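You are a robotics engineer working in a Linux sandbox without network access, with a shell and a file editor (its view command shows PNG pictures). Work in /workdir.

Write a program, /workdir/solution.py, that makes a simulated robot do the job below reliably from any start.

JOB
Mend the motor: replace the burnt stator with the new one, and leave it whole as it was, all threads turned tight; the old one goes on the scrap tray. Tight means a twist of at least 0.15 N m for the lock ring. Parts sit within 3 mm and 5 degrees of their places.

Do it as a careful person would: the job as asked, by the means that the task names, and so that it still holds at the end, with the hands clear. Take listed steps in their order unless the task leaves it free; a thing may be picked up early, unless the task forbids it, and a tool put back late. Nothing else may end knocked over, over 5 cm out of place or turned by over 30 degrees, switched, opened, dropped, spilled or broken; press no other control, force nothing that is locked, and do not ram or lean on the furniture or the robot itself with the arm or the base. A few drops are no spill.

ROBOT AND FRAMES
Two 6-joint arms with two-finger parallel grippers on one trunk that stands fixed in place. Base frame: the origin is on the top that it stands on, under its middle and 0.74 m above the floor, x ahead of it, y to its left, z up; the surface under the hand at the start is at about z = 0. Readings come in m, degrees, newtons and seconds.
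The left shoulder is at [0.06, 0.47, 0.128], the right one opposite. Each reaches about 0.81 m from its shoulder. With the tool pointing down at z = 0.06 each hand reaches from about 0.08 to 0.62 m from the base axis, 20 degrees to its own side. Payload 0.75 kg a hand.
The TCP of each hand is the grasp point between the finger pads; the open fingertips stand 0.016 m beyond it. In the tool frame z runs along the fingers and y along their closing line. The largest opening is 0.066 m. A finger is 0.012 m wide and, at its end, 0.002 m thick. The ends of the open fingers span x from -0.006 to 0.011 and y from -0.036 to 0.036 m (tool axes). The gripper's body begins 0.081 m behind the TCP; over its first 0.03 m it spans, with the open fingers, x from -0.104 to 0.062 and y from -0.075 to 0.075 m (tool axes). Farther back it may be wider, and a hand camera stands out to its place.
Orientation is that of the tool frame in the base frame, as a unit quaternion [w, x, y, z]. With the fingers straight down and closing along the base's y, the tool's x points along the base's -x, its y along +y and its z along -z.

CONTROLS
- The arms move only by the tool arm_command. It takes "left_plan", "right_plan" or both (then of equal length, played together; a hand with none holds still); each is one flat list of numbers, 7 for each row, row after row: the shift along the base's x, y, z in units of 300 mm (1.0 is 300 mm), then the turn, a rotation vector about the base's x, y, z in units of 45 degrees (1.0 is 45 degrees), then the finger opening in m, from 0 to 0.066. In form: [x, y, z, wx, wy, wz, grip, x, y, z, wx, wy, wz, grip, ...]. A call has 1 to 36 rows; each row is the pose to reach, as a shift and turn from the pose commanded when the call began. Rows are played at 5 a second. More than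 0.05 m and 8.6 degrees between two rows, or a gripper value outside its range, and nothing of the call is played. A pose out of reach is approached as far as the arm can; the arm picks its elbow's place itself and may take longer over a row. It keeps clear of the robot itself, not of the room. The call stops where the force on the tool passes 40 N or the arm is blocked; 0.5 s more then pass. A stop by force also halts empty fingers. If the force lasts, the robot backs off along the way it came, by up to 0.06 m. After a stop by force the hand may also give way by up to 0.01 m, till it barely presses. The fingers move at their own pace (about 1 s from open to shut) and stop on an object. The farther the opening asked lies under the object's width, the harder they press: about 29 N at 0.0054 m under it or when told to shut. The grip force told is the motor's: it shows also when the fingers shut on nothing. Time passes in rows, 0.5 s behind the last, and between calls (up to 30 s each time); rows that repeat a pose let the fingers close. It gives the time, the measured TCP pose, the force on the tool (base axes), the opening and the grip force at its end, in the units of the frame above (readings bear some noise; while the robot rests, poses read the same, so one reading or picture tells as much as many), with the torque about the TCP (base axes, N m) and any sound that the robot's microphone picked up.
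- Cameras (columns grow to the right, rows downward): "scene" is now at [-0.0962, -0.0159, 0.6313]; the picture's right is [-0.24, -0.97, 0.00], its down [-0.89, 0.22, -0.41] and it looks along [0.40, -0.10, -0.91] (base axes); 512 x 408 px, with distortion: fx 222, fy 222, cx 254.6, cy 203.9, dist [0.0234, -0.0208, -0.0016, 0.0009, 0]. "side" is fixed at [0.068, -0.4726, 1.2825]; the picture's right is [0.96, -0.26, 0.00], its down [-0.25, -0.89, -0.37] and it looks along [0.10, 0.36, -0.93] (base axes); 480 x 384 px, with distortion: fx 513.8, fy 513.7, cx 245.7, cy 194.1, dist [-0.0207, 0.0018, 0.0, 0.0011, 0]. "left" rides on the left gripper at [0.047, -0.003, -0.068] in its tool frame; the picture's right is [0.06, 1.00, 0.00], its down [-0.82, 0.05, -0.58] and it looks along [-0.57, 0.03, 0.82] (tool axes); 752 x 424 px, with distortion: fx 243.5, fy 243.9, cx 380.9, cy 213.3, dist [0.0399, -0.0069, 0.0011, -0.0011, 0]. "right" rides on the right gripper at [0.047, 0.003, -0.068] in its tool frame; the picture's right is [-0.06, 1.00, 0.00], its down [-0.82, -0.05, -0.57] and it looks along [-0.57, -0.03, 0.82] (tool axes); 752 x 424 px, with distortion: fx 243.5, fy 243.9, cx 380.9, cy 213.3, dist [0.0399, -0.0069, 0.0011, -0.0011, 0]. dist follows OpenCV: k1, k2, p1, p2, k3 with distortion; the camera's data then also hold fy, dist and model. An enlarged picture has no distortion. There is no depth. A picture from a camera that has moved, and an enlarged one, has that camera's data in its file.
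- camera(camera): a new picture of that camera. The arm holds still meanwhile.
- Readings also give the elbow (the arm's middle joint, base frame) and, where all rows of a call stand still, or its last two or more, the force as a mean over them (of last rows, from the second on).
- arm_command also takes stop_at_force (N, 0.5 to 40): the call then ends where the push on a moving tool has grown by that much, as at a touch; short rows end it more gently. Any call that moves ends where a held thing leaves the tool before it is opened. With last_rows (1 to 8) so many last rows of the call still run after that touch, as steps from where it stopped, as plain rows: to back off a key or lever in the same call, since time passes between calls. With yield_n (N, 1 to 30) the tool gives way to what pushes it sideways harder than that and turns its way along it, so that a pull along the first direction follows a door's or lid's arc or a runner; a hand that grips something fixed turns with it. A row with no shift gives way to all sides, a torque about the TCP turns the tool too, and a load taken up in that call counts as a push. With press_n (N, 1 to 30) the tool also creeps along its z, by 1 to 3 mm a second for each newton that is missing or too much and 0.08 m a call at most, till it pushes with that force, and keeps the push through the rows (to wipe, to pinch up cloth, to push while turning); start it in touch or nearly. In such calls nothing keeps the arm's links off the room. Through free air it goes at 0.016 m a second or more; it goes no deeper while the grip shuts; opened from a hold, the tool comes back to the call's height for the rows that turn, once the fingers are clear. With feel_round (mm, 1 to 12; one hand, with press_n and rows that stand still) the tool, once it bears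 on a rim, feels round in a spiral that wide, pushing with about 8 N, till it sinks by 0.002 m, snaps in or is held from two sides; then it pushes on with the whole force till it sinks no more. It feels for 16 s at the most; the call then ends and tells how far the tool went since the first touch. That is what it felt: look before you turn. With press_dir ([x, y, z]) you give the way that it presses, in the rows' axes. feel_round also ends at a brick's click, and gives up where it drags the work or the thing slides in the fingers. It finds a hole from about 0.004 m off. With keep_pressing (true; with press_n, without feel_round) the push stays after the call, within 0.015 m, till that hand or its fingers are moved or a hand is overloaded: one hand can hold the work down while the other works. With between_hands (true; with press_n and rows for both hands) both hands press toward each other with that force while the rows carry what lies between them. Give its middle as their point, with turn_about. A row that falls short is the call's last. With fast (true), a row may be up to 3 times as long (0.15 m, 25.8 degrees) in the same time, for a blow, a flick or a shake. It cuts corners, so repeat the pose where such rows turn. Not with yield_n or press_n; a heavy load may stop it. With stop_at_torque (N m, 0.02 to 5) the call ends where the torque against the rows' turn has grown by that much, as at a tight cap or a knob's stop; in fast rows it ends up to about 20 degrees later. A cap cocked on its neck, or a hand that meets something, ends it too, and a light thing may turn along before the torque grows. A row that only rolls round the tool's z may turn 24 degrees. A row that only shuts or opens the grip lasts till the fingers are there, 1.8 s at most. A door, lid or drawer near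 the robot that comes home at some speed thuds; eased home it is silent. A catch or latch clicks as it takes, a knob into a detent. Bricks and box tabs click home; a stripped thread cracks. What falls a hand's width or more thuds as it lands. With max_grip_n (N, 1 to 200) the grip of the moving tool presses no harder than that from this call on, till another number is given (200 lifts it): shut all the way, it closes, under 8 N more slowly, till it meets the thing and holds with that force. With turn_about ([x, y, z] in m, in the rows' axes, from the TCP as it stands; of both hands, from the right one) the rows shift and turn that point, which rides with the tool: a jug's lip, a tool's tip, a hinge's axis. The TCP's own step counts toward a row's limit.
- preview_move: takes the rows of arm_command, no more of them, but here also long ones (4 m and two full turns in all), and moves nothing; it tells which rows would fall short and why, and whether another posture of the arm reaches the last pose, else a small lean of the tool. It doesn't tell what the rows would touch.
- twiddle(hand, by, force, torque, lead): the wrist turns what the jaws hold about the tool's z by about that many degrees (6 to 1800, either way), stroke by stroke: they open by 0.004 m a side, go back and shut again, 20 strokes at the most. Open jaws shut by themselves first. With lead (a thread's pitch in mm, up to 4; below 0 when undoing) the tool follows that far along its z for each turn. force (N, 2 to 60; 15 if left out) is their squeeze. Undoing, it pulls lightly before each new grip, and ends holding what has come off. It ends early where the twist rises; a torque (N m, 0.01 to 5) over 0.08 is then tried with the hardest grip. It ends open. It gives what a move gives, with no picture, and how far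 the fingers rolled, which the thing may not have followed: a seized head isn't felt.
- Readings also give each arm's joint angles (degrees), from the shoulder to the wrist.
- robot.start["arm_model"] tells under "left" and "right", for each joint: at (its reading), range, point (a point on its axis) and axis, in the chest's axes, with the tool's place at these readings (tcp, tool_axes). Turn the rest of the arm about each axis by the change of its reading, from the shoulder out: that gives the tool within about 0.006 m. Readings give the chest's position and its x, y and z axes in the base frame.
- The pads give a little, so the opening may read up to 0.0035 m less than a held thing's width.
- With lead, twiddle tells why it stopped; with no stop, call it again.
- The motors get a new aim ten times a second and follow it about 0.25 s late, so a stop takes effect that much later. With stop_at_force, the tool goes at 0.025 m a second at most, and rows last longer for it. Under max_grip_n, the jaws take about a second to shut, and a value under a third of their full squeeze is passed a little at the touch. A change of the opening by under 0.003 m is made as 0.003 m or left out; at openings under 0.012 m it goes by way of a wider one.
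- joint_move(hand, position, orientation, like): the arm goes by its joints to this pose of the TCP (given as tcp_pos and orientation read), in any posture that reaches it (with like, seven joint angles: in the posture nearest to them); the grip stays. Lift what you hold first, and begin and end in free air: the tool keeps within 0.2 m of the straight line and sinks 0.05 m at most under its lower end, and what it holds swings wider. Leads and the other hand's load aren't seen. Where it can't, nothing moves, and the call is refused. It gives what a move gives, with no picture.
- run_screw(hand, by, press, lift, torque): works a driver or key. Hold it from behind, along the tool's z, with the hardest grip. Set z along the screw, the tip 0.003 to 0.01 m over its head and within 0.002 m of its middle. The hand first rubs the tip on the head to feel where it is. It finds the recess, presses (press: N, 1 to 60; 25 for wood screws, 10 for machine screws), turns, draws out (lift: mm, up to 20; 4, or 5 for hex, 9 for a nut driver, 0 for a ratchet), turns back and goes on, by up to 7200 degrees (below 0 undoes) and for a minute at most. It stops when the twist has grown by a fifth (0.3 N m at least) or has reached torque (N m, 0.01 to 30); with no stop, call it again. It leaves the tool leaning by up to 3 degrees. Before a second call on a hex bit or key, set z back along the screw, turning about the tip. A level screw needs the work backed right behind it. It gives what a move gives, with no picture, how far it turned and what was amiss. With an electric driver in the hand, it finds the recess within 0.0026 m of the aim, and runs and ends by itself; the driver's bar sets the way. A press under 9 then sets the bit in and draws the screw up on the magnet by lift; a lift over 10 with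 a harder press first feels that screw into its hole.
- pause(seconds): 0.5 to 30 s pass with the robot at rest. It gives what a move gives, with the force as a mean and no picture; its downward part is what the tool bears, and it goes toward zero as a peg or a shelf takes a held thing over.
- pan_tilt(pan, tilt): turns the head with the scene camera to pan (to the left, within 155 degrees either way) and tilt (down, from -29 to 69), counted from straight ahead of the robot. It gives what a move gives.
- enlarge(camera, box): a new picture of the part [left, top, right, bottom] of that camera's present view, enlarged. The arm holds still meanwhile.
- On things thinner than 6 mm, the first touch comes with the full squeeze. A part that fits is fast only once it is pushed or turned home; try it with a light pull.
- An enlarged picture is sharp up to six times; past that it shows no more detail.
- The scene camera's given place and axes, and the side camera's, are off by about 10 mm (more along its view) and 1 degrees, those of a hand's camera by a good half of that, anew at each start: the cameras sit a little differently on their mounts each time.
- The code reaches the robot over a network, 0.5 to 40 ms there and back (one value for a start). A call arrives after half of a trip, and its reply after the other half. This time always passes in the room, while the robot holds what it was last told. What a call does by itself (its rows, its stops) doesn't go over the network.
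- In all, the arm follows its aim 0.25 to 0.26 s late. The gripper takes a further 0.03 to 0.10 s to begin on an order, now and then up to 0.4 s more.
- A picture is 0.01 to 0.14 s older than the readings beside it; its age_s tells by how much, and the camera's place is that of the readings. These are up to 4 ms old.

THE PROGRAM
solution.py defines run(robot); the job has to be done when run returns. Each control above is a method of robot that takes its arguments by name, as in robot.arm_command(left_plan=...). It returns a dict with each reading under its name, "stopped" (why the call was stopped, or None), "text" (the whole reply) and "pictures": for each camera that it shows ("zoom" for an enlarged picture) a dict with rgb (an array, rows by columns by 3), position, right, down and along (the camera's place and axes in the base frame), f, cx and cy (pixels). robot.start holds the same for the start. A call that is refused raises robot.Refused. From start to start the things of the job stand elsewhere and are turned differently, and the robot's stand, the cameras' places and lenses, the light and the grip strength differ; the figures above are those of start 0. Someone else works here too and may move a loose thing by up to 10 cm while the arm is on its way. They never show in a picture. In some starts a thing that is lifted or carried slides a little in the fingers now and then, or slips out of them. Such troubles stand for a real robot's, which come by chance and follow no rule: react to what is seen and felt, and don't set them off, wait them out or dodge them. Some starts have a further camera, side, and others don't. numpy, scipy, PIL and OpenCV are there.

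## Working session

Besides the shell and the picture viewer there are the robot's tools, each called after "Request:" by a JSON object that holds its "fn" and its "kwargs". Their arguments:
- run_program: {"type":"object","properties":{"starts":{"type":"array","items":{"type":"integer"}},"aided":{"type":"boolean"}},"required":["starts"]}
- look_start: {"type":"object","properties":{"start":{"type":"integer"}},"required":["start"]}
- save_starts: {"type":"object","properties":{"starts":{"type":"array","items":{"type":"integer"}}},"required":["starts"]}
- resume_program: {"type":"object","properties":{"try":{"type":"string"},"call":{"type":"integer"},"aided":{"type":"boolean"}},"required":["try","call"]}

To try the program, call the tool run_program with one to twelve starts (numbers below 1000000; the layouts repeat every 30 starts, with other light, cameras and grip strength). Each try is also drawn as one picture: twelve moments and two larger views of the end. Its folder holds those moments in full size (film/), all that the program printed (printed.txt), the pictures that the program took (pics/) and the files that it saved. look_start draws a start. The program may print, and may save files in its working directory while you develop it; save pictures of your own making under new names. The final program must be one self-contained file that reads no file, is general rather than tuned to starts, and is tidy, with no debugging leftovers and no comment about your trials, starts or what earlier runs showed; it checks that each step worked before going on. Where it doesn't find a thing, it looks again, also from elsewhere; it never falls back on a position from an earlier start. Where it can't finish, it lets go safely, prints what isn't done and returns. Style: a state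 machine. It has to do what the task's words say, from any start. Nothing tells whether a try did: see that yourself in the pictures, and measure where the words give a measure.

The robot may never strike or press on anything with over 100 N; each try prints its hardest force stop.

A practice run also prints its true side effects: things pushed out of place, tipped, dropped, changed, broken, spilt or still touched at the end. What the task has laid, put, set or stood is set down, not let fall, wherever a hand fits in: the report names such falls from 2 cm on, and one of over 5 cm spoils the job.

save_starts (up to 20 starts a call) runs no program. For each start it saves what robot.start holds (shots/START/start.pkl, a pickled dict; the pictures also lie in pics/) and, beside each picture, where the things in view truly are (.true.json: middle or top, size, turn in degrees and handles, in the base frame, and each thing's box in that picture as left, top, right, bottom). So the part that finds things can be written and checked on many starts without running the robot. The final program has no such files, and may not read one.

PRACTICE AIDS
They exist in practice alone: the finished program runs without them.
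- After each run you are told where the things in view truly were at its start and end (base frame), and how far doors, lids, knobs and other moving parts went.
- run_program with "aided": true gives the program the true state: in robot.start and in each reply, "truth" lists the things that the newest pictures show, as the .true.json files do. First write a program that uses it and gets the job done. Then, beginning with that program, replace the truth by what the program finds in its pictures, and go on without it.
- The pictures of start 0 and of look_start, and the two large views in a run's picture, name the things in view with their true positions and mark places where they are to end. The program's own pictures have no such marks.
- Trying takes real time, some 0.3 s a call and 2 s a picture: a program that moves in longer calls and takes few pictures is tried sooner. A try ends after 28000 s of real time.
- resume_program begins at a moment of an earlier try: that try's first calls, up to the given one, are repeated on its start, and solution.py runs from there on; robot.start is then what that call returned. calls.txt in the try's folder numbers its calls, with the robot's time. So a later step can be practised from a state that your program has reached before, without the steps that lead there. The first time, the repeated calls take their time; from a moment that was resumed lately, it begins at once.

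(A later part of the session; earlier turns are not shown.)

```bash
cd /workdir && cat src/g_things.py
```

```text
# ---------------------------------------------------------------- the things, each in its own frame with z up

TUBE_TOP = 0.0873
CORNERS = 0.0723 * np.array([(1, 1), (-1, 1), (-1, -1), (1, -1)])


def cuboid(half, low, high):
    return np.array([(x, y, z) for x in (-half, half) for y in (-half, half) for z in (low, high)])


def square(eye, half, low, high, colour, name):
    """The silhouette of a flat square box."""
    edges = Edges()
    for k in range(4):
        out, across = toward(90 * k), 0.87 * half * toward(90 * k + 90)
        side_shows = eye @ out > half + 0.1 * eye[2] * (low > 0)
        middle = half * out + EZ * (low if side_shows else high)
        edges += line(middle - across, middle + across, EZ if side_shows else -out, colour, 20, name)
    return edges


class Thing:
    """Something to be found in pictures and kept clear of."""

    name = ""
    period = 0              # degrees of turn after which its edges look the same; 0 if it is round
    mark = ("", 0.0, 0.0)   # colour, radius and height of the patch that it is searched by
    detail = ()             # points round what is worth enlarging
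    solids = ()             # what hides other things from a camera
    bulk = ()               # upright cylinders (x, y, radius, low, high) that the hands keep clear of

    def __init__(self):
        self.pose = None

    @property
    def place(self):
        return self.pose[:3, 3]

    @property
    def yaw(self):
        return 0.0 if self.pose is None else heading(self.pose[:3, 0])

    def edges(self, eye):
        raise NotImplementedError

    def model(self, eye):
        edges = self.edges(eye)
        return edges[~behind(eye, edges.points, self.solids)]


class Stand(Thing):
    name, period, mark, detail = "thrust stand", 90, ("blue", 0.086, 0.01), cuboid(0.11, 0, 0.06)
    solids = [(0, 0, 0.0235, 0.052, 0.054), (0, 0, 0.015, 0.055, 0.059), (0, 0, 0.0055, 0.059, 0.085)]
    bulk = [(0, 0, 0.092, 0, 0.016), (0, 0, 0.065, 0, 0.05), (0, 0, 0.025, 0, 0.06), (0, 0, 0.007, 0, TUBE_TOP),
            *[(x, y, 0.02, 0, 0.025) for x, y in CORNERS]]

    def edges(self, eye):
        edges = square(eye, 0.086, 0.0035, 0.0115, "blue", "plate")
        for corner in CORNERS:
            edges += outline(eye, 0.008, 0.013, 0.0242, "yellow", 24, corner, "socket")
        edges += outline(eye, 0.0248, 0.051, 0.055, "-blue", 48, name="flange")
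        return edges + circle(0.0029, 0.0863, "dark", 16, name="hole")


class ScrapTray(Thing):
    name, period, mark, detail = "scrap tray", 90, ("red", 0.06, 0.014), cuboid(0.09, 0, 0.03)
    floor = 0.004
    bulk = [(0, 0, 0.055, 0, floor)] + [(*(0.058 * toward(side) + along * toward(side + 90))[:2], 0.007, 0, 0.028)
                                        for side in range(0, 360, 90) for along in np.arange(-0.058, 0.05, 0.0145)]

    def edges(self, eye):
        return square(eye, 0.06, 0.0, 0.028, "red", "rim")


class SparesTray(Thing):
    name, floor = "spares tray", 0.004
    bulk = [(0, 0, 0.055, 0, floor)] + [(*0.063 * toward(way)[:2], 0.013, 0, 0.013) for way in range(0, 360, 20)]


class Leaflet(Thing):
    """A stiff sheet that leans back from its origin, the middle of its foot."""

    name, half_width, length, up = "leaflet", 0.21, 0.297, np.array([0.454, 0.0, 0.891])
    bulk = [(depth, y, 0.02, 0, min(0.27, 0.02 + 2 * depth))
            for y in np.linspace(-0.21, 0.21, 17) for depth in np.arange(0.005, 0.19, 0.02)]

    @classmethod
    def border(cls, beyond):
        """Points on a line that runs at some distance round the sheet."""
        half, shares = (cls.half_width + beyond) * EY, np.linspace(0, 1, 20)[:, None]
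        foot, top = -beyond * (EX if beyond > 0 else cls.up), (cls.length + beyond) * cls.up
        corners = [foot - half, foot + half, top + half, top - half]
        return np.concatenate([a + shares * (b - a) for a, b in zip(corners, np.roll(corners, 1, 0))])


class Part(Thing):
    """A part of the motor. Its origin is the middle of its underside."""

    seat = 0.0              # height of its origin on the stand
    entry = TUBE_TOP        # the height from which down the stand guides it
    lift = 0.045            # how far it has to be raised from its seat to be taken away
    push = 6.0              # the force that takes it home (N)
    grip, width = 0.0, 0.0  # height of the fingertips on it, and its width there
    sides = range(0, 360, 15)       # the hand's yaws from which it is taken
    tilts = (0, 10, 15, 20)
    repeat = 15             # degrees of turn after which it fits the stand as before
    pattern = None          # radii and height of the orange pattern that tells its turn

    def __init__(self):
        super().__init__()
        self.home_yaw = 0.0

    @property
    def top(self):
        return max(solid[4] for solid in self.bulk)


class Guard(Part):
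    name, period, mark = "wire guard", 90, ("yellow", 0.012, 0.137)
    seat, entry, lift, push = 0.012, 0.0242, 0.125, 22.0
    grip, width, sides, repeat = 0.128, 0.024, (45, 135, 225, 315), 90
    detail = np.concatenate([cuboid(0.012, 0.125, 0.146), *[cuboid(0.01, -0.02, 0.03) + (x, y, 0) for x, y in CORNERS]])
    solids = [(0, 0, 0.016, 0.12, 0.124), (0, 0, 0.011, 0.126, 0.144)]
    bulk = [(0, 0, 0.104, 0.075, 0.123), (0, 0, 0.016, 0.119, 0.146), *[(x, y, 0.003, 0, 0.1) for x, y in CORNERS]]

    def edges(self, eye):
        edges = outline(eye, 0.012, 0.1248, 0.1453, "yellow", 48, name="knob", bevel=0.001)
        for radius, z in ((0.1021, 0.0769), (0.1021, 0.0989), (0.07, 0.121), (0.04, 0.121)):
            edges += wire(circle(radius, z, "wire", 48, name="cage"), 0.0013)
        for k in range(8):
            out, across = toward(45 * k), toward(45 * k + 90)
            edges += wire(line(0.02 * out + 0.121 * EZ, 0.08 * out + 0.121 * EZ, across, "wire", 10, "cage"), 0.0013)
            if k % 2:
                edges += wire(line(0.1022 * out + 0.006 * EZ, 0.1022 * out + 0.07 * EZ, across, "wire", 20, "leg"),
                              0.0025)
        return edges


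class Rotor(Part):
    name, mark, detail = "rotor", ("teal", 0.0188, 0.018), cuboid(0.025, -0.005, 0.055)
    seat, push = 0.06, 22.0
    grip, width, sides, tilts, repeat = 0.0445, 0.018, (90, 270), (0, -8, 8), 180
    pattern = (np.linspace(0.025, 0.08, 12), 0.039)
    solids = [(0, 0, 0.0175, 0.001, 0.028), (0, 0, 0.008, 0.03, 0.052),
              ((-0.085, -0.007, 0.036), (0.085, 0.007, 0.042))]
    bulk = [(0, 0, 0.019, 0, 0.044), (0, 0, 0.01, 0, 0.054),
            *[(x, 0, 0.011, 0.034, 0.044) for x in np.arange(-0.08, 0.081, 0.016)]]

    def edges(self, eye):
        return (outline(eye, 0.0188, 0.0, 0.0292, "teal", 64, name="bell", bevel=0.001)
                + outline(eye, 0.009, 0.043, 0.0534, "any", 32, name="nut", bevel=0.001))


class Ring(Part):
    name, mark, detail = "lock ring", ("yellow", 0.012, 0.006), cuboid(0.02, -0.005, 0.015)
    seat, lift, push = 0.0772, 0.03, 4.0
    grip, width, tilts = 0.002, 0.024, (0,)
    thread_start, pitch = 0.0801, 0.001
    solids = [(0, 0, 0.0108, 0.0005, 0.008)]
    bulk = [(0, 0, 0.012, 0, 0.009)]

    def edges(self, eye):
        return (outline(eye, 0.0119, 0.0, 0.0088, "yellow", 56, name="rim")
                + circle(0.0061, 0.0088, "any", 24, name="bore"))


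class NewStator(Part):
    name, mark, detail = "new stator", ("coil", 0.0153, 0.01), cuboid(0.024, -0.005, 0.02)
    seat = 0.0622
    grip, width, repeat = 0.005, 0.0305, 30
    pattern = (np.linspace(0.0095, 0.013, 5), 0.0135)
    solids = [(0, 0, 0.0135, 0.002, 0.0125)]
    bulk = [(0, 0, 0.016, 0, 0.015)]

    def edges(self, eye):
        return (outline(eye, 0.0153, 0.0017, 0.0133, "green", 72, name="teeth")
                + circle(0.00835, 0.015, "green", 36, name="hub") + circle(0.0063, 0.015, "any", 24, name="bore"))


class OldStator(NewStator):
    name, mark, pattern = "burnt stator", ("dark", 0.0153, 0.008), None

    def edges(self, eye):
        return outline(eye, 0.0153, 0.0017, 0.0133, "dark", 72, name="teeth")


# ---------------------------------------------------------------- finding things in pictures

def hidden_by(things, camera, covered=None):
    """A test of which points (camera frame) lie behind these things, or are covered otherwise."""
    def hidden(points):
        flat = points.reshape(-1, 3)
        out = np.zeros(len(flat), bool) if covered is None else covered(flat)
        for thing in things:
            T = inv(thing.pose) @ camera
            out = out | behind(T[:3, 3], apply(T, flat), thing.solids)
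        return out.reshape(points.shape[:-1])

    return hidden


def sweep(view, camera, thing, centre, span, covered=None):
    """Places on the level of centre, within span of it, where a picture shows the thing's colour patch; best first."""
    colour, radius, height = thing.mark
    step = np.clip(radius / 3, 0.004, 0.012)
    grid = np.stack(np.meshgrid(*[np.arange(-s, s + 1e-6, step) for s in span], [height], indexing="ij"), -1)[:, :, 0]
    means = []
    for ring in (0.65, 1.65):
        points = apply(inv(camera), (centre + grid)[:, :, None] + circle(ring * radius, 0, "", 12).points)
        pixels = view.project(points)
        valid = view.inside(pixels) & (points[..., 2] > 0.02) & (True if covered is None else ~covered(points))
        means.append(((view.sample(view.map(colour), pixels) * valid).sum(2) / np.maximum(valid.sum(2), 1),
                      valid.mean(2)))
    score = (means[0][0] - means[1][0]) * np.minimum(1, 2 * np.minimum(means[0][1], means[1][1])) ** 2
    peaks = (score == ndimage.maximum_filter(score, int(2 * radius / step) + 1)) & (score > 0.04)
    return (centre + grid[peaks] - height * EZ)[np.argsort(-score[peaks])]


def align(views, camera, thing, place, slack, covered=None):
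    """The best fit of a thing that stands upright near a place; of turns that look the same, the one nearest its own."""
    yaws = thing.yaw + (np.arange(-thing.period / 2, thing.period / 2, 9) if thing.period else np.zeros(1))
    distance = np.linalg.norm(place - camera[:3, 3])
    reach = 1000 * np.clip(0.3 * thing.mark[1], 0.005, 0.009) / distance
    tries = []
    for yaw in yaws:
        guess = inv(camera) @ shift(*place) @ turn(EZ, yaw)
        for scale in (0.94, 1.0, 1.06):
            scaled = shift(*((scale - 1) * apply(guess, thing.mark[2] * EZ))) @ guess
            pose, score = best_shift(views[-1], thing.model, scaled, 0.7 * thing.mark[1] / distance, covered)
            rough = refine(views[-1:], thing.model, pose, slack, [reach, reach / 2], covered, guess)
            tries.append((rough.share() + score, rough.pose, guess))
    return max((refine(views, thing.model, pose, slack, [reach, reach / 2, reach / 4, 4], covered, guess)
                for _, pose, guess in sorted(tries, key=lambda t: -t[0])[:3]), key=Fit.share)


def pattern_turn(view, part, T, covered=None):
    """By how many degrees a part's orange pattern is turned from its x axis; None if it can't be made out."""
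    (radii, height), period = part.pattern, part.repeat
    points = apply(T, [circle(radius, height, "", 360).points for radius in radii])
    pixels = view.project(points)
    valid = view.inside(pixels) & (True if covered is None else ~covered(points))
    orange = np.clip(view.sample(view.map("orange"), pixels), 0, 0.5) * valid
    folded = orange.reshape(-1, period).sum(0) / np.maximum(valid.reshape(-1, period).sum(0), len(radii) / 2)
    if folded.max() - folded.min() < 0.04:
        return None
    weight = np.maximum(folded - (0.65 * folded.max() + 0.35 * folded.min()), 0)
    return np.angle((weight * np.exp(2j * np.pi * (np.arange(period) + 0.5) / period)).sum()) * period / (2 * np.pi)


def survey_maps(view, camera, known):
    """Which pixels show marks or edges, not plain surface, and which show the known solids."""
    colours = cv2.GaussianBlur(view.rgb, (0, 0), 1.0)
    contrast = cv2.morphologyEx(colours, cv2.MORPH_GRADIENT, np.ones((3, 3), np.uint8)).max(2)
    busy = (contrast / (colours.mean(2) + 25) > 0.075).astype(np.float32)
    masked = np.zeros_like(busy)
    for x, y, radius, low, high in known:
        rims = np.concatenate([circle(radius + 0.02, z, "", 16, (x, y)).points for z in (low, high + 0.005)])
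        cv2.fillConvexPoly(masked, cv2.convexHull(view.project(apply(inv(camera), rims)).astype(np.int32)), 1)
    return busy * (1 - masked), masked


def table_outline(view, camera, known):
    """Where the plain table ends, along rays that fan out from under the camera."""
    ways = np.array([toward(way) for way in range(-80, 81)])
    points = camera[:3, 3] * (1, 1, 0) + ways[:, None] * np.arange(0.25, 0.95, 0.004)[:, None]
    met = view.sample(survey_maps(view, camera, known)[0], view.project(apply(inv(camera), points))) > 0.5
    met[:, -1] = True
    return points[np.arange(len(ways)), ndimage.median_filter(met.argmax(1), 5)]


def find_leaflet(view, camera, known):
    """The pose at which the leaflet's sheet best covers a printed area with plain surroundings, and how well."""
    busy, masked = survey_maps(view, camera, known)
    printed = cv2.morphologyEx(busy, cv2.MORPH_CLOSE, cv2.getStructuringElement(cv2.MORPH_ELLIPSE, (21, 21)))
    printed = cv2.GaussianBlur(cv2.morphologyEx(printed, cv2.MORPH_OPEN, np.ones((7, 7), np.uint8)), (0, 0), 2)
    places = np.stack(np.meshgrid(np.arange(0.25, 0.65, 0.01), np.arange(-0.3, 0.3, 0.01), [0]), -1).reshape(-1, 1, 3)
    best = (0.0, None)
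    for yaw in range(-24, 25, 3):
        means = []
        for beyond in (-0.02, 0.02):
            pixels = view.project(apply(inv(camera), places + apply(turn(EZ, yaw), Leaflet.border(beyond))))
            shows = (1 - view.sample(masked, pixels)) * view.inside(pixels)
            means.append((view.sample(printed, pixels) * shows).sum(1) / (shows.sum(1) + 3))
        score = means[0] - means[1]
        if score.max() > best[0]:
            best = (score.max(), shift(*places[score.argmax(), 0]) @ turn(EZ, yaw))
    return best
```

```bash
cd /workdir && cat src/h_room.py src/i_sight.py
```

```text
# ---------------------------------------------------------------- room to move; solids are rows (x, y, radius, low, high)

MARGIN = 0.03
TRUNK = np.array([(0.0, 0.0, 0.055, 0.0, 0.7)])
TABLE = np.array([(0.0, 0.0, 2.0, -0.1, 0.0)])


def placed(bulk, T):
    solids = np.array(bulk, float)
    foot = apply(T, solids[:, [0, 1, 3]])
    return np.c_[foot[:, :2], solids[:, 2], foot[:, 2], foot[:, 2] + solids[:, 4] - solids[:, 3]]


def hand_bulk(opening):
    """The fingers, the body and the camera, in the tool's frame."""
    fingers = [(x, side * (opening / 2 + 0.001 + min(0.45 * back, 0.025)), TIP[2] - back)
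               for back in (0, 0.012, 0.025, 0.04, 0.06, 0.08) for side in (-1, 1)
               for x in (0.006 + 0.19 * back, -0.001 - 0.36 * back)]
    body = [(x, y, -0.081) for x in np.linspace(-0.104, 0.062, 7) for y in np.linspace(-0.075, 0.075, 7)]
    camera = [(x, y, -0.055) for x in (0.03, 0.07) for y in (-0.022, 0.022)]
    return np.array([(x, y, 0.002, z, z + 0.05) for x, y, z in fingers + body + camera])


def gaps(movers, solids):
    """For each mover and solid: the gap sideways, and how far the mover is above and below the solid."""
    a, b = movers[:, None], solids[None]
    return (np.hypot(a[..., 0] - b[..., 0], a[..., 1] - b[..., 1]) - a[..., 2] - b[..., 2],
            a[..., 3] - b[..., 4], b[..., 3] - a[..., 4])


def clearance(movers, solids):
    return float(np.max(gaps(movers, solids), 0).min(initial=1.0))


def rise(movers, solids):
    """By how much movers have to be raised to pass over the solids."""
    beside, above, _ = gaps(movers, solids)
    return float(np.where(beside < MARGIN, MARGIN - above, 0).max(initial=0.0))


def nearby(solids, place, distance):
    return solids[np.hypot(*(solids[:, :2] - place[:2]).T) - solids[:, 2] < distance]


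def upright(T):
    return shift(*T[:3, 3]) @ turn(EZ, heading(T[:3, 0]))


def grasp(part, pose, side, tilt):
    """The tool's pose for taking a part that stands at a pose."""
    return pose @ hand_pose(part.grip * EZ, side, tilt)


class Room:
    """Where things are believed to be, and the choices of grasps, places and ways that follow from it."""

    def __init__(self, shoulders):
        self.stand, self.scrap, self.spares, self.leaflet = Stand(), ScrapTray(), SparesTray(), Leaflet()
        self.guard, self.rotor, self.ring, self.old, self.new = Guard(), Rotor(), Ring(), OldStator(), NewStator()
        self.parts = [self.guard, self.rotor, self.ring, self.old, self.new]
        self.bases = np.array([(x, y, 0.1, 0, 0.17) for x, y, _ in shoulders])
        self.table = np.zeros((0, 3))       # the outline of the free table

    def things(self, *without):
        return [thing for thing in [self.stand, self.scrap, self.spares, self.leaflet, *self.parts]
                if thing.pose is not None and thing not in without]

    def groups(self, *without):
        return [placed(thing.bulk, thing.pose) for thing in self.things(*without)] + [TRUNK, self.bases]

    def obstacles(self, *without):
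        return np.concatenate(self.groups(*without))

    def seat(self, part, turns=0):
        return self.stand.pose @ shift(0, 0, part.seat) @ turn(EZ, part.home_yaw + turns * part.repeat)

    def on_stand(self, part):
        if part.pose is None:
            return False
        off = part.place - self.stand.place
        return np.hypot(*off[:2]) < 0.006 and part.seat - 0.008 < off[2] < part.entry - 0.002

    def move_stand(self, pose):
        """Notes a new pose of the stand, and of all that is on it."""
        for part in list(filter(self.on_stand, self.parts)):
            part.pose = pose @ inv(self.stand.pose) @ part.pose
        self.stand.pose = pose

    def strain(self, arm, part, tool, groups):
        """How awkward it is to work on a part with the tool at a pose: little reach, little room, much roll."""
        hand = placed(hand_bulk(part.width + 0.014), tool)
        reach = min(arm.reach(tool), arm.reach(raised(tool, part.lift)))
        room = [clearance(hand, nearby(solids, tool[:3, 3], 0.2)) for solids in groups]
        return (np.exp(-np.maximum([reach] + room, -0.1) / 0.01).sum() + 0.03 * (arm.roll(tool) / 90) ** 2
                + 0.001 * lean(tool @ DOWN))

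    def best_seat(self, arm, part, hold):
        """The strain of the best turn at which to mount a part that is held so, and the part's pose then."""
        groups = self.groups(self.stand, *self.parts)
        seats = [self.seat(part, turns) for turns in range(360 // part.repeat)]
        return min(((self.strain(arm, part, seat @ inv(hold), groups) + 0.02 * (turns > 0), seat)
                    for turns, seat in enumerate(seats)), key=lambda choice: choice[0])

    def best_grasp(self, arm, part, to_mount):
        """The side and tilt from which to take a part where it is."""
        groups, choices = self.groups(part), []
        if self.on_stand(part):
            groups = self.groups(self.stand, *filter(self.on_stand, self.parts))
        for tilt in part.tilts:
            for side in part.sides:
                choices.append((self.strain(arm, part, grasp(part, part.pose, side, tilt), groups), side, tilt))
        if to_mount:
            choices = [(cost + self.best_seat(arm, part, inv(grasp(part, np.eye(4), side, tilt)))[0], side, tilt)
                       for cost, side, tilt in choices]
        return min(choices)[1:]

    def best_drop(self, arm, place):
        """The held part's pose at a place, turned so that the hand has the most room."""
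        part, groups = arm.held, self.groups(arm.held)
        return min((shift(*place) @ turn(EZ, yaw) for yaw in range(0, 360, 15)),
                   key=lambda pose: self.strain(arm, part, pose @ inv(arm.hold), groups))

    def reserved(self, *without):
        """The room that a hand will need over the trays and over the parts that are put by."""
        spots = [(self.scrap.place, 0.01)] + [(part.place, part.grip) for part in self.parts
                                              if part not in without and not self.on_stand(part)]
        return np.array([solid for (x, y, _), height in spots
                         for solid in ((x, y, 0.045, 0, 0.3), (x, y, 0.105, height + 0.09, 0.3))])

    def parking(self, arm):
        """The pose on the table at which the held part, and the hand that sets it down, have the most room."""
        part, choices = arm.held, []
        solids = np.concatenate([self.obstacles(part), [(x, y, 0.005, 0, 0.03) for x, y, _ in self.table]])
        kept, outline = self.reserved(part), self.table[:, :2].astype(np.float32)
        hand = hand_bulk(part.width + 0.014)
        inward = -np.sign(arm.chain.shoulder[1])
        side = yaw_of(arm.pose()) - part.yaw
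        for way in inward * np.arange(-24, 94, 3):
            for radius in np.arange(0.24, 0.52, 0.02):
                place = arm.chain.shoulder * (1, 1, 0) + radius * toward(way)
                near = nearby(solids, place, 0.2)
                if (cv2.pointPolygonTest(outline, place[:2].tolist(), False) < 0
                        or clearance(placed(part.bulk[:1], shift(*place)), near) < 0):
                    continue
                for roll in (0, -30, 30, -60, 60, -90, 90):
                    pose = shift(*place) @ turn(EZ, way + roll - side)
                    tool = pose @ inv(arm.hold)
                    room = min(clearance(placed(part.bulk, pose), np.concatenate([near, kept])),
                               clearance(placed(hand, tool), near),
                               arm.reach(tool) + 0.015, arm.reach(raised(tool, 0.05)) + 0.015)
                    far = np.linalg.norm(place - self.stand.place)
                    if room > 0.002:
                        choices.append((np.exp(-room / 0.012) + 0.0005 * abs(roll) + 0.4 * far, pose))
        if not choices:
            raise Trouble(f"there is no room on the table for the {part.name}")
        return min(choices, key=lambda choice: choice[0])[1]

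    def way(self, arm, goal):
        """Poses that take the hand, with what it holds, over and round everything to above a goal."""
        start, foot = arm.pose(), arm.chain.shoulder * (1, 1, 0)
        solids = np.concatenate([self.obstacles(arm.held), TABLE])
        solids, hand = solids[solids[:, 4] < TRUNK[0, 4]], hand_bulk(arm.opening)
        shares = np.linspace(0, 1, len(arm.line(start, goal, 0.02)) + 1)
        ends = [T[:3, 3] - foot for T in (start, goal)]
        radii, ways = (np.interp(shares, (0, 1), values)
                       for values in ([np.hypot(*end[:2]) for end in ends], [heading(end) for end in ends]))
        swing = np.minimum(1, 3.5 * np.minimum(shares, 1 - shares)) * min(1, np.linalg.norm(ends[1] - ends[0]) / 0.2)
        plans = []
        for bulge in (0, -0.03, -0.06, -0.09, -0.12, -0.16, 0.03, 0.06):
            poses = [frame(T[:3, :3], foot + radius * toward(way) + T[2, 3] * EZ)
                     for T, radius, way in zip(arm.between(start, goal, shares), radii + bulge * swing, ways)]
            heights, crowding = [], 0.0
            for T in poses:
                movers = placed(hand, T)
                if arm.held:
                    movers = np.concatenate([movers, placed(arm.held.bulk, T @ arm.hold)])
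                heights.append(T[2, 3] + rise(movers, nearby(solids, T[:3, 3], 0.22)))
                crowding = max(crowding, 0.02 - clearance(movers, TRUNK))
            heights = ndimage.maximum_filter1d(heights, 3)
            heights = np.minimum(np.maximum.accumulate(heights), np.maximum.accumulate(heights[::-1])[::-1])
            poses = [raised(T, height - T[2, 3]) for T, height in zip(poses, heights)]
            short = max(0.0, -min(arm.reach(T) for T in poses))
            plans.append((heights.max() + heights.mean() + 0.3 * abs(bulge) + 10 * (short + crowding), poses))
        return min(plans, key=lambda plan: plan[0])[1]


# ---------------------------------------------------------------- keeping the room up to date from pictures

GOOD = 0.55     # the share of a model's edges that has to agree with a picture


class Lost(Trouble):
    def __init__(self, thing):
        super().__init__(f"the {thing.name} isn't seen where it was expected")
        self.thing = thing


class Sight:
    def __init__(self, room):
        self.room = room

    def hidden(self, eye, thing):
        return hidden_by([other for other in self.room.things(thing) if other.solids], eye.camera(), eye.cover())

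    def note(self, eye, views, thing, fit):
        """Takes a fit as a thing's pose."""
        room, pose = self.room, upright(eye.camera() @ fit.pose)
        if thing is room.stand:
            pose[2, 3] = 0.0
            room.move_stand(pose)
            return
        thing.pose = pose
        if thing in room.parts:
            if room.on_stand(thing):
                thing.pose[:2, 3] = room.stand.place[:2]
            self.note_turn(eye, views, thing)

    def note_turn(self, eye, views, part):
        """Takes a part's turn from its pattern, as the sharpest picture that holds all of it shows it."""
        if part.pattern:
            T, hidden = inv(eye.camera()) @ part.pose, self.hidden(eye, part)
            rim = apply(T, circle(part.pattern[0][-1], part.pattern[1], "").points)
            view = views[-1] if views[-1].inside(views[-1].project(rim)).mean() > 0.8 else views[0]
            part.pose = part.pose @ turn(EZ, pattern_turn(view, part, T, hidden) or 0)

    def search(self, eye, view, thing, centre, span, tries=4):
        """Looks for a thing within span of a place, first where nothing else is known. Gives its fit, or None."""
        camera, hidden = eye.camera(), self.hidden(eye, thing)
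        places = sweep(view, camera, thing, centre, span, hidden)[:25]
        taken = behind(camera[:3, 3], places + thing.mark[2] * EZ, self.room.obstacles(thing))
        slack = [0.02, 0.02, 0.01 if isinstance(eye, Arm) or thing.period else 0.003, 1.5, 1.5, 10]
        for place in places[np.argsort(taken, kind="stable")][:tries]:
            views = eye.closer(view, apply(inv(camera), place + thing.detail))
            fit = align(views, camera, thing, place, slack, hidden)
            if fit.share() > GOOD:
                self.note(eye, views, thing, fit)
                return fit
        return None

    def locate(self, arm, part, views=None):
        """Measures the pose of a part that is about where it is believed to be. Tells whether it is there."""
        camera, hidden = arm.camera(), self.hidden(arm, part)
        guess, slack = inv(camera) @ part.pose, [0.01, 0.01, 0.005, 1, 1, 5]
        views = views or arm.closer(arm.look(), apply(guess, part.detail))
        fit = refine(views, part.model, guess, slack, [20, 12, 8, 5, 4], hidden)
        if fit.share() < GOOD + 0.15:
            fit = max(fit, align(views, camera, part, part.place, slack, hidden), key=Fit.share)
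        if fit.share() > GOOD:
            self.note(arm, views, part, fit)
        return fit.share() > GOOD

    def fingers(self, arm):
        """Measures how the hand's camera sits on the hand."""
        views = arm.closer(arm.look(), apply(arm.tool_in_camera, finger_edges(arm.opening).points))
        fit = find_fingers(views, arm.tool_in_camera, arm.opening)
        if fit.share() > 0.7:
            arm.tool_in_camera = fit.pose
        return fit.share() > 0.7

    def stand(self, arm, detail=None):
        """Measures the hand's pose against the stand, enlarging round some points. Gives the pictures."""
        stand, view = self.room.stand, arm.look()
        hidden, guess, slack = self.hidden(arm, stand), inv(arm.camera()) @ stand.pose, [0.005] * 3 + [1.5] * 3
        fit = refine([view], stand.model, guess, slack, [30, 20, 12, 8, 5], hidden)
        if fit.share() < GOOD + 0.15:
            tries = [best_shift(view, stand.model, shift(*(scale * guess[:3, 3])) @ turn(unit(guess[:3, 3]), roll)
                                @ frame(guess[:3, :3]), 0.2, hidden) for roll in (-5, 0, 5) for scale in (0.92, 1, 1.08)]
            fit = max([fit] + [refine([view], stand.model, pose, [0.03] * 3 + [5] * 3, [40, 25, 15, 8, 5], hidden, guess)
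                               for pose, _ in sorted(tries, key=lambda t: -t[1])[:3]], key=Fit.share)
        if fit.share() < GOOD:
            raise Lost(stand)
        views = [view] if detail is None else arm.closer(view, apply(fit.pose @ inv(stand.pose), detail))
        fit = refine(views, stand.model, fit.pose, slack, [8, 5, 4], hidden)
        if arm.anchored and np.linalg.norm((fit.pose - guess)[:3, 3]) > 0.015:
            self.note(arm, views, stand, fit)
        arm.anchor(stand.pose @ inv(fit.pose) @ arm.tool_in_camera)
        return views

    def hold(self, arm, views=None):
        """Measures how the held part sits in the fingers, where it may have slid or turned."""
        part, guess, cover = arm.held, arm.tool_in_camera @ arm.hold, arm.cover()
        views = views or arm.closer(arm.look(), apply(guess, part.detail))
        fit = refine(views, part.model, guess, [0.002] * 3 + [2] * 3, [20, 12, 8, 5, 4], cover)
        if fit.share() < GOOD + 0.15:
            for swing in (0, -5, 5, -10, 10, -20, 20):
                swung = arm.tool_in_camera @ shift(*TIP) @ turn(EY, swing) @ shift(*-TIP) @ arm.hold
                start = best_shift(views[0], part.model, swung, 0.08, cover)[0]
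                other = refine(views, part.model, start, [0.005] * 3 + [3, 3, 8], [30, 20, 12, 8, 5, 4], cover, swung)
                fit = other if other.share() > fit.share() + 0.03 else fit
        if fit.share() > GOOD - 0.1:
            arm.hold = inv(arm.tool_in_camera) @ fit.pose
            arm.carry()
```

```bash
cd /workdir && cat src/j_job.py
```

```text
# ---------------------------------------------------------------- what the hands can do

HOVER = 0.05
WHOLE_TABLE = np.array([0.3, 0.0, 0.0]), (0.36, 0.6)


class Worker:
    def __init__(self, robot):
        self.robot, self.head = robot, Head(robot)
        self.arms = self.left, self.right = Arm(robot, "left"), Arm(robot, "right")
        self.room = Room([arm.chain.shoulder for arm in self.arms])
        self.sight, self.busy = Sight(self.room), set(self.arms)

    def travel(self, arm, goal):
        """Goes straight up, over whatever is in the way, and straight down to a goal. The other arm makes room."""
        for other in self.busy - {arm}:
            self.rest(other)
        self.busy.add(arm)
        self.fly(arm, goal)

    def fly(self, arm, goal):
        way = self.room.way(arm, goal)
        for leg in ([arm.pose(), way[0]], way, [way[-1], goal]):
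            if np.abs(leg[-1] - leg[0]).max() > 0.002:
                arm.follow([pose for a, b in zip(leg, leg[1:]) for pose in arm.line(a, b, 0.025)])

    def rest(self, arm):
        """Takes a hand to straight ahead of its shoulder, where it is out of the way and hides nothing."""
        if arm in self.busy:
            place = arm.chain.shoulder * (1, 1, 0) + (0.31, 0, max(0.25, arm.tip()[2] * (not arm.anchored)))
            level = turn(EZ, -yaw_of(arm.pose())) @ frame(arm.pose()[:3, :3]) if arm.held else DOWN
            self.fly(arm, shift(*place) @ level @ shift(*-TIP))
            self.busy.remove(arm)

    def nearer_arm(self, place):
        return min(self.arms, key=lambda arm: np.linalg.norm(place - arm.chain.shoulder))

    def view_pose(self, arm, place, height):
        """A pose from which the hand's camera sees a place, as near over it as the arm reaches with ease."""
        way = heading(place - arm.chain.shoulder)
        poses = [hand_pose(place * (1, 1, 0) + height * EZ - back * toward(way), way, tilt)
                 for back in (0.0, 0.04, 0.08, 0.12, 0.16) for tilt in (0, 10, 20)]
        return max(poses, key=lambda pose: min(arm.reach(pose), 0.02))

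    def overview(self, pan=0):
        for arm in self.arms:
            self.rest(arm)
        self.robot.pan_tilt(pan=pan, tilt=58)
        return self.head.look()

    def find(self, thing):
        """Searches the whole table for a thing: with the head, then with the hands' cameras."""
        for pan in (0, 20, -20):
            if self.sight.search(self.head, self.overview(pan), thing, *WHOLE_TABLE):
                return
        places = [np.array([x, y, 0.0]) for y in (0.0, 0.2, 0.42, -0.2, -0.42) for x in (0.15, 0.33) if x > abs(y) / 2]
        if thing.pose is not None:
            places = [thing.place * (1, 1, 0)] + sorted(places, key=lambda place: np.linalg.norm(place - thing.place))
        for place in places:
            arm = self.nearer_arm(place)
            if not arm.held:
                arm.set_grip(OPEN)
                self.travel(arm, self.view_pose(arm, place, 0.2))
                if self.sight.search(arm, arm.look(), thing, place, (0.2, 0.2), 2):
                    return
        raise Trouble(f"the {thing.name} isn't seen anywhere")

    def anchor(self, arm):
        """Calibrates an arm on the stand before its first work."""
        if not arm.anchored:
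            self.travel(arm, self.view_pose(arm, self.room.stand.place, 0.21))
            self.sight.stand(arm)

    def examine(self, arm, part):
        """Measures where a part is from close by. Tells whether it was seen."""
        if not self.room.on_stand(part):
            return self.sight.locate(arm, part)
        views = self.sight.stand(arm, apply(part.pose, part.detail))
        return self.sight.locate(arm, part, views)

    def take(self, arm, part, to_mount=False):
        """Grips a part where it is now, and pulls it clear if that is on the stand."""
        if arm.held is not part:
            self.grip(arm, part, *self.approach(arm, part, to_mount))
        if self.room.on_stand(part):
            arm.move(raised(arm.pose(), part.entry + 0.008 - part.place[2]), 0.004)

    def approach(self, arm, part, to_mount=False):
        """Brings the open hand over a part, following it if it has been moved. Gives the side and tilt to take it by."""
        self.anchor(arm)
        arm.set_grip(OPEN)
        for _ in range(4):
            side, tilt = self.room.best_grasp(arm, part, to_mount)
            planned = grasp(part, part.pose, side, tilt)
            self.travel(arm, raised(planned, HOVER))
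            if self.room.on_stand(part):
                self.sight.note_turn(arm, self.sight.stand(arm), part)
            elif not self.sight.search(arm, arm.look(), part, part.place, (0.13, 0.13), 2):
                raise Lost(part)
            change = difference(grasp(part, part.pose, side, tilt), planned)
            if np.linalg.norm(change[:3]) < 0.02 and abs(change[5]) < np.radians(16):
                return side, tilt
        raise Trouble(f"the {part.name} doesn't stay in one place")

    def grip(self, arm, part, side, tilt):
        """From over a part: looks once more, brings the fingers round it and shuts them."""
        arm.set_grip(part.width + 0.014)
        arm.move(raised(grasp(part, part.pose, side, tilt), part.top - part.grip + 0.008), 0.015)
        yaw = part.yaw + side
        if not self.examine(arm, part) and not self.room.on_stand(part):
            raise Lost(part)
        target = grasp(part, part.pose, side if part.repeat > 30 else yaw - part.yaw, tilt)
        arm.move(target, 0.008)
        arm.settle(target)
        if np.linalg.norm(arm.miss(target)[:3]) > 0.004:
            raise Trouble(f"the fingers don't get round the {part.name}")
        arm.set_grip(0.0)
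        if not arm.holds(part):
            raise Trouble(f"the fingers shut to {arm.opening / MM:.0f} mm, which isn't the {part.name}")
        arm.held, arm.hold = part, inv(arm.pose()) @ part.pose

    def release(self, arm, height):
        """Opens the fingers a little and draws the hand up."""
        part, arm.held = arm.held, None
        part.pose = upright(part.pose)
        arm.set_grip(part.width + 0.014)
        arm.move(raised(arm.pose(), height), 0.008)

    def set_down(self, arm, pose):
        """From over a pose: lowers the held part till it stands there, lets go and checks that it does."""
        part = arm.held
        self.sight.hold(arm)
        arm.move(raised(pose, 0.012) @ inv(arm.hold), 0.01)
        if not arm.feel(-1, 3.0, 0.034):
            raise Trouble(f"nothing bears the {part.name} where it was to stand")
        arm.relax()
        self.release(arm, part.top - part.grip + 0.015)
        if not self.sight.locate(arm, part):
            raise Lost(part)

    def put_by(self, arm):
        pose = self.room.parking(arm)
        self.travel(arm, raised(pose, MARGIN) @ inv(arm.hold))
        self.set_down(arm, pose)

    def put_on_tray(self, arm):
        tray = self.room.scrap
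        for _ in range(4):
            pose = self.room.best_drop(arm, tray.place + tray.floor * EZ)
            self.travel(arm, raised(pose, HOVER + 0.02) @ inv(arm.hold))
            if not self.sight.search(arm, arm.look(), tray, tray.place, (0.13, 0.13), 2):
                raise Lost(tray)
            if np.hypot(*(tray.place - pose[:3, 3])[:2]) < 0.025:
                pose[:3, 3] = tray.place + tray.floor * EZ
                arm.move(raised(pose, HOVER) @ inv(arm.hold))
                return self.set_down(arm, pose)
        raise Trouble("the scrap tray doesn't stay in one place")

    def mount(self, arm):
        """Puts the held part on the stand, pushes it as far as it goes and lets go."""
        part, stand = arm.held, self.room.stand
        seat = inv(stand.pose) @ self.room.best_seat(arm, part, arm.hold)[1]

        def at(height):
            return raised(stand.pose @ seat, height - part.seat) @ inv(arm.hold)

        def look():
            detail = np.concatenate([apply(pose, part.detail) for pose in (part.pose, stand.pose @ seat)])
            self.sight.hold(arm, self.sight.stand(arm, detail))

        for _ in range(3):
            self.travel(arm, at(part.seat + part.lift))
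            look()
            if np.hypot(*(part.place - stand.place)[:2]) < 0.015:
                break
        arm.move(at(part.seat + part.lift))
        for _ in range(4):
            arm.move(at(part.entry + 0.01), 0.01)
            look()
            arm.settle(at(part.entry + 0.007), arm.hold[:3, 3], within=0.001, height=0.003, tries=3)
            look()
            if self.enter(arm, at(part.entry)):
                break
            arm.move(raised(arm.pose(), 0.008), 0.004)
        else:
            raise Trouble(f"the {part.name} doesn't find its way onto the stand")
        arm.feel(-1, part.push, part.entry - part.seat + 0.04)
        arm.relax()
        self.release(arm, part.top - part.grip + 0.012)

    def enter(self, arm, target):
        """Lowers the held part past the stand's entry, steering it all the way. Tells whether it went in."""
        part, blocked = arm.held, 0
        for _ in range(24):
            miss = arm.miss(target, arm.hold[:3, 3])
            if miss[2] > 0.004:
                return True
            height, drop = part.place[2], blocked % 2 == 0 and np.hypot(*miss[:2]) < 0.0008 + 0.3 * max(-miss[2], 0)
            arm.steer(target, arm.hold[:3, 3], 0.002 * drop)
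            blocked = blocked + 1 if height - part.place[2] < 0.0005 and (drop or blocked % 2) else 0
            if blocked > 8:
                break
        return False

    def check_seat(self, arm, part, height):
        """Looks whether a part sits on the stand, no higher than it should."""
        part.pose[:2, 3] = self.room.stand.place[:2]
        if not self.examine(arm, part) or not self.room.on_stand(part):
            raise Lost(part)
        if part.place[2] > height + 0.0013:
            raise Trouble(f"the {part.name} sits {(part.place[2] - height) / MM:.1f} mm too high")

    def grip_ring(self, arm, roll):
        """Takes a fresh grip on the ring on the stand, with the wrist rolled for a stroke."""
        ring = self.room.ring
        self.grip(arm, ring, heading(ring.place - arm.chain.shoulder) + roll - ring.yaw, 0)

    def twist(self, arm, start, angles, lean_on):
        """Turns the hand from its pose at the grip about the thread, following the pitch and leaning along it."""
        axis = shift(*self.room.stand.place)
        way = arm.solve([axis @ turn(EZ, angle) @ inv(axis) @ raised(start, Ring.pitch * angle / 360 + lean_on)
                         for angle in angles])
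        arm.play(way, onward=True)
        return np.hypot(*(arm.held.place - self.room.stand.place)[:2])

    def unscrew(self, arm):
        """Turns the ring, stroke by stroke, till a light pull lifts it off."""
        ring = self.room.ring
        self.approach(arm, ring)
        for _ in range(8):
            self.grip_ring(arm, -150)
            start = arm.pose()
            for angles in np.split(np.arange(7.5, 301, 7.5), 4):
                if self.twist(arm, start, angles, 0.0015) > 0.004:
                    break
            if ring.place[2] > ring.thread_start - 0.0012 and not arm.feel(1, 3.0, 0.014):
                return
            self.release(arm, 0.008)
        raise Trouble("the lock ring doesn't come off its thread")

    def screw_tight(self, arm):
        """Runs the ring down and goes on till the twist, less the wrist's own friction, is well above tight."""
        ring = self.room.ring
        self.approach(arm, ring)
        start, readings = arm.pose(), []
        for step in range(1, 6):
            arm.play(arm.solve([start @ turn(EZ, 3 * step)]) * 2, onward=step > 1)
            readings.append(arm.torque[2])
        friction, twists = np.mean(readings[1:]), [0.0, 0.0]
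        for _ in range(9):
            self.grip_ring(arm, 150)
            start, angle, slow = arm.pose(), 0, 0
            while angle < 300 and slow < 16 and sorted(twists)[-2] < 0.24:
                step = 3 if slow else 10
                off = self.twist(arm, start, [-angle - step / 2, -angle - step], -0.0015)
                angle += step
                twists.append(arm.torque[2] - friction)
                slow = slow + 1 if max(twists[-7 if slow else -1:]) > 0.13 else 0
                if off > 0.0035:
                    break
            self.release(arm, 0.008)
            if sorted(twists)[-2] >= 0.24 or sum(twist > 0.19 for twist in twists) >= 8:
                return
        raise Trouble(f"the lock ring took a twist of only {sorted(twists)[-2]:.2f} N m")


# ---------------------------------------------------------------- the job, as a state machine

class State(enum.Enum):
    SURVEY = "find the things"
    GUARD_OFF = "take the guard off"
    ROTOR_OFF = "pull the rotor off"
    RING_OFF = "unscrew the lock ring"
    SCRAP_STATOR = "put the burnt stator on the scrap tray"
    FIT_STATOR = "fit the new stator"
    RING_ON = "put the lock ring on"
    TIGHTEN = "turn the lock ring tight"
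    ROTOR_ON = "push the rotor on"
    GUARD_ON = "push the guard on"
    WITHDRAW = "take the hands away"
    RECOVER = "get back to a safe pose"
    GIVE_UP = "let go"
    END = "end"


STEPS = list(State)[:list(State).index(State.RECOVER)]
ATTEMPTS = 6


class Job(Worker):
    """Each state has the method of its name, which starts from wherever things are and checks its own result."""

    def __init__(self, robot):
        super().__init__(robot)
        self.state = self.step = State.SURVEY
        self.trouble, self.attempts, self.main = None, 0, self.right

    def advance(self):
        """Carries out the present state and goes over to the next."""
        state = self.state
        try:
            getattr(self, state.name.lower())()
        except Trouble as trouble:
            print(f"Trying to {state.value}: {trouble}.")
            self.trouble, self.attempts = trouble, self.attempts + 1
            following = State.RECOVER if self.attempts < ATTEMPTS else State.GIVE_UP
        else:
            following = self.step
            if state is self.step:
                following = self.step = (STEPS + [State.END])[STEPS.index(state) + 1]
                self.attempts = 0
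        self.state = State.END if state is State.GIVE_UP else following

    def survey(self):
        room, head = self.room, self.head
        view = self.overview()
        for arm in self.arms:
            if not self.sight.fingers(arm):
                arm.move(arm.pose() @ turn(EZ, 40))
                if not self.sight.fingers(arm):
                    raise Trouble(f"the {arm.name} camera doesn't make out its fingers")
        fit = self.sight.search(head, view, room.stand, *WHOLE_TABLE)
        if fit:
            head.error = inv(head.told) @ room.stand.pose @ inv(fit.pose)
        else:
            self.find(room.stand)
            view = self.overview()
        for part in (room.guard, room.rotor, room.ring, room.old):
            part.pose = room.seat(part)
        self.sight.note_turn(head, [view], room.rotor)
        room.leaflet.pose = find_leaflet(view, head.camera(), room.obstacles(room.leaflet))[1]
        for thing in (room.scrap, room.new):
            if not self.sight.search(head, view, thing, *WHOLE_TABLE):
                self.find(thing)
                view = self.overview()
        room.spares.pose = shift(*room.new.place * (1, 1, 0))
        room.table = table_outline(view, head.camera(), np.concatenate(room.groups(room.leaflet)[:-2]))
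        self.main = self.nearer_arm(room.stand.place)

    def guard_off(self):
        self.take(self.main, self.room.guard)
        self.put_by(self.main)

    def rotor_off(self):
        rotor = self.room.rotor
        if self.room.on_stand(rotor) and not self.main.held:
            self.grip(self.main, rotor, *self.approach(self.main, rotor))
            rotor.home_yaw = rotor.yaw - self.room.stand.yaw
        self.take(self.main, rotor)
        self.put_by(self.main)

    def ring_off(self):
        if self.room.on_stand(self.room.ring) and not self.main.held:
            self.unscrew(self.main)
        self.take(self.main, self.room.ring)
        self.put_by(self.main)

    def scrap_stator(self):
        self.take(self.right, self.room.old)
        self.put_on_tray(self.right)

    def refit(self, arm, part, height):
        self.take(arm, part, to_mount=True)
        self.mount(arm)
        self.check_seat(arm, part, height)

    def fit_stator(self):
        self.refit(self.left, self.room.new, NewStator.seat)

    def ring_on(self):
        self.refit(self.main, self.room.ring, Ring.thread_start)

    def tighten(self):
        self.screw_tight(self.main)
        self.check_seat(self.main, self.room.ring, Ring.seat)

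    def rotor_on(self):
        self.refit(self.main, self.room.rotor, Rotor.seat)

    def guard_on(self):
        self.refit(self.main, self.room.guard, Guard.seat)

    def withdraw(self):
        for arm in self.arms:
            self.rest(arm)

    def recover(self):
        """Frees the hands from what they may be caught on, and finds again what was lost."""
        lost = [self.trouble.thing] if isinstance(self.trouble, Lost) else []
        for arm in self.busy:
            arm.call("pause", seconds=1.0)
            part = arm.held
            if part and not arm.holds(part):
                arm.held = None
                lost.append(part)
            if arm.held and self.room.on_stand(part):
                arm.relax()
                self.release(arm, 0.03)
            else:
                if not arm.held:
                    arm.set_grip(min(OPEN, max(arm.opening + 0.012, 0.035)))
                arm.move(raised(arm.pose(), 0.03 * (arm.tip()[2] < 0.2)), 0.01)
        for thing in lost:
            self.find(thing)

    def give_up(self):
        print("Not done: " + "; ".join(step.value for step in STEPS[STEPS.index(self.step):-1]) + ".")
        for arm in self.arms:
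            if arm.held and arm.holds(arm.held):
                if self.room.on_stand(arm.held):
                    self.release(arm, 0.03)
                else:
                    self.put_by(arm)
        self.withdraw()


def run(robot):
    job = Job(robot)
    while job.state is not State.END:
        job.advance()
```

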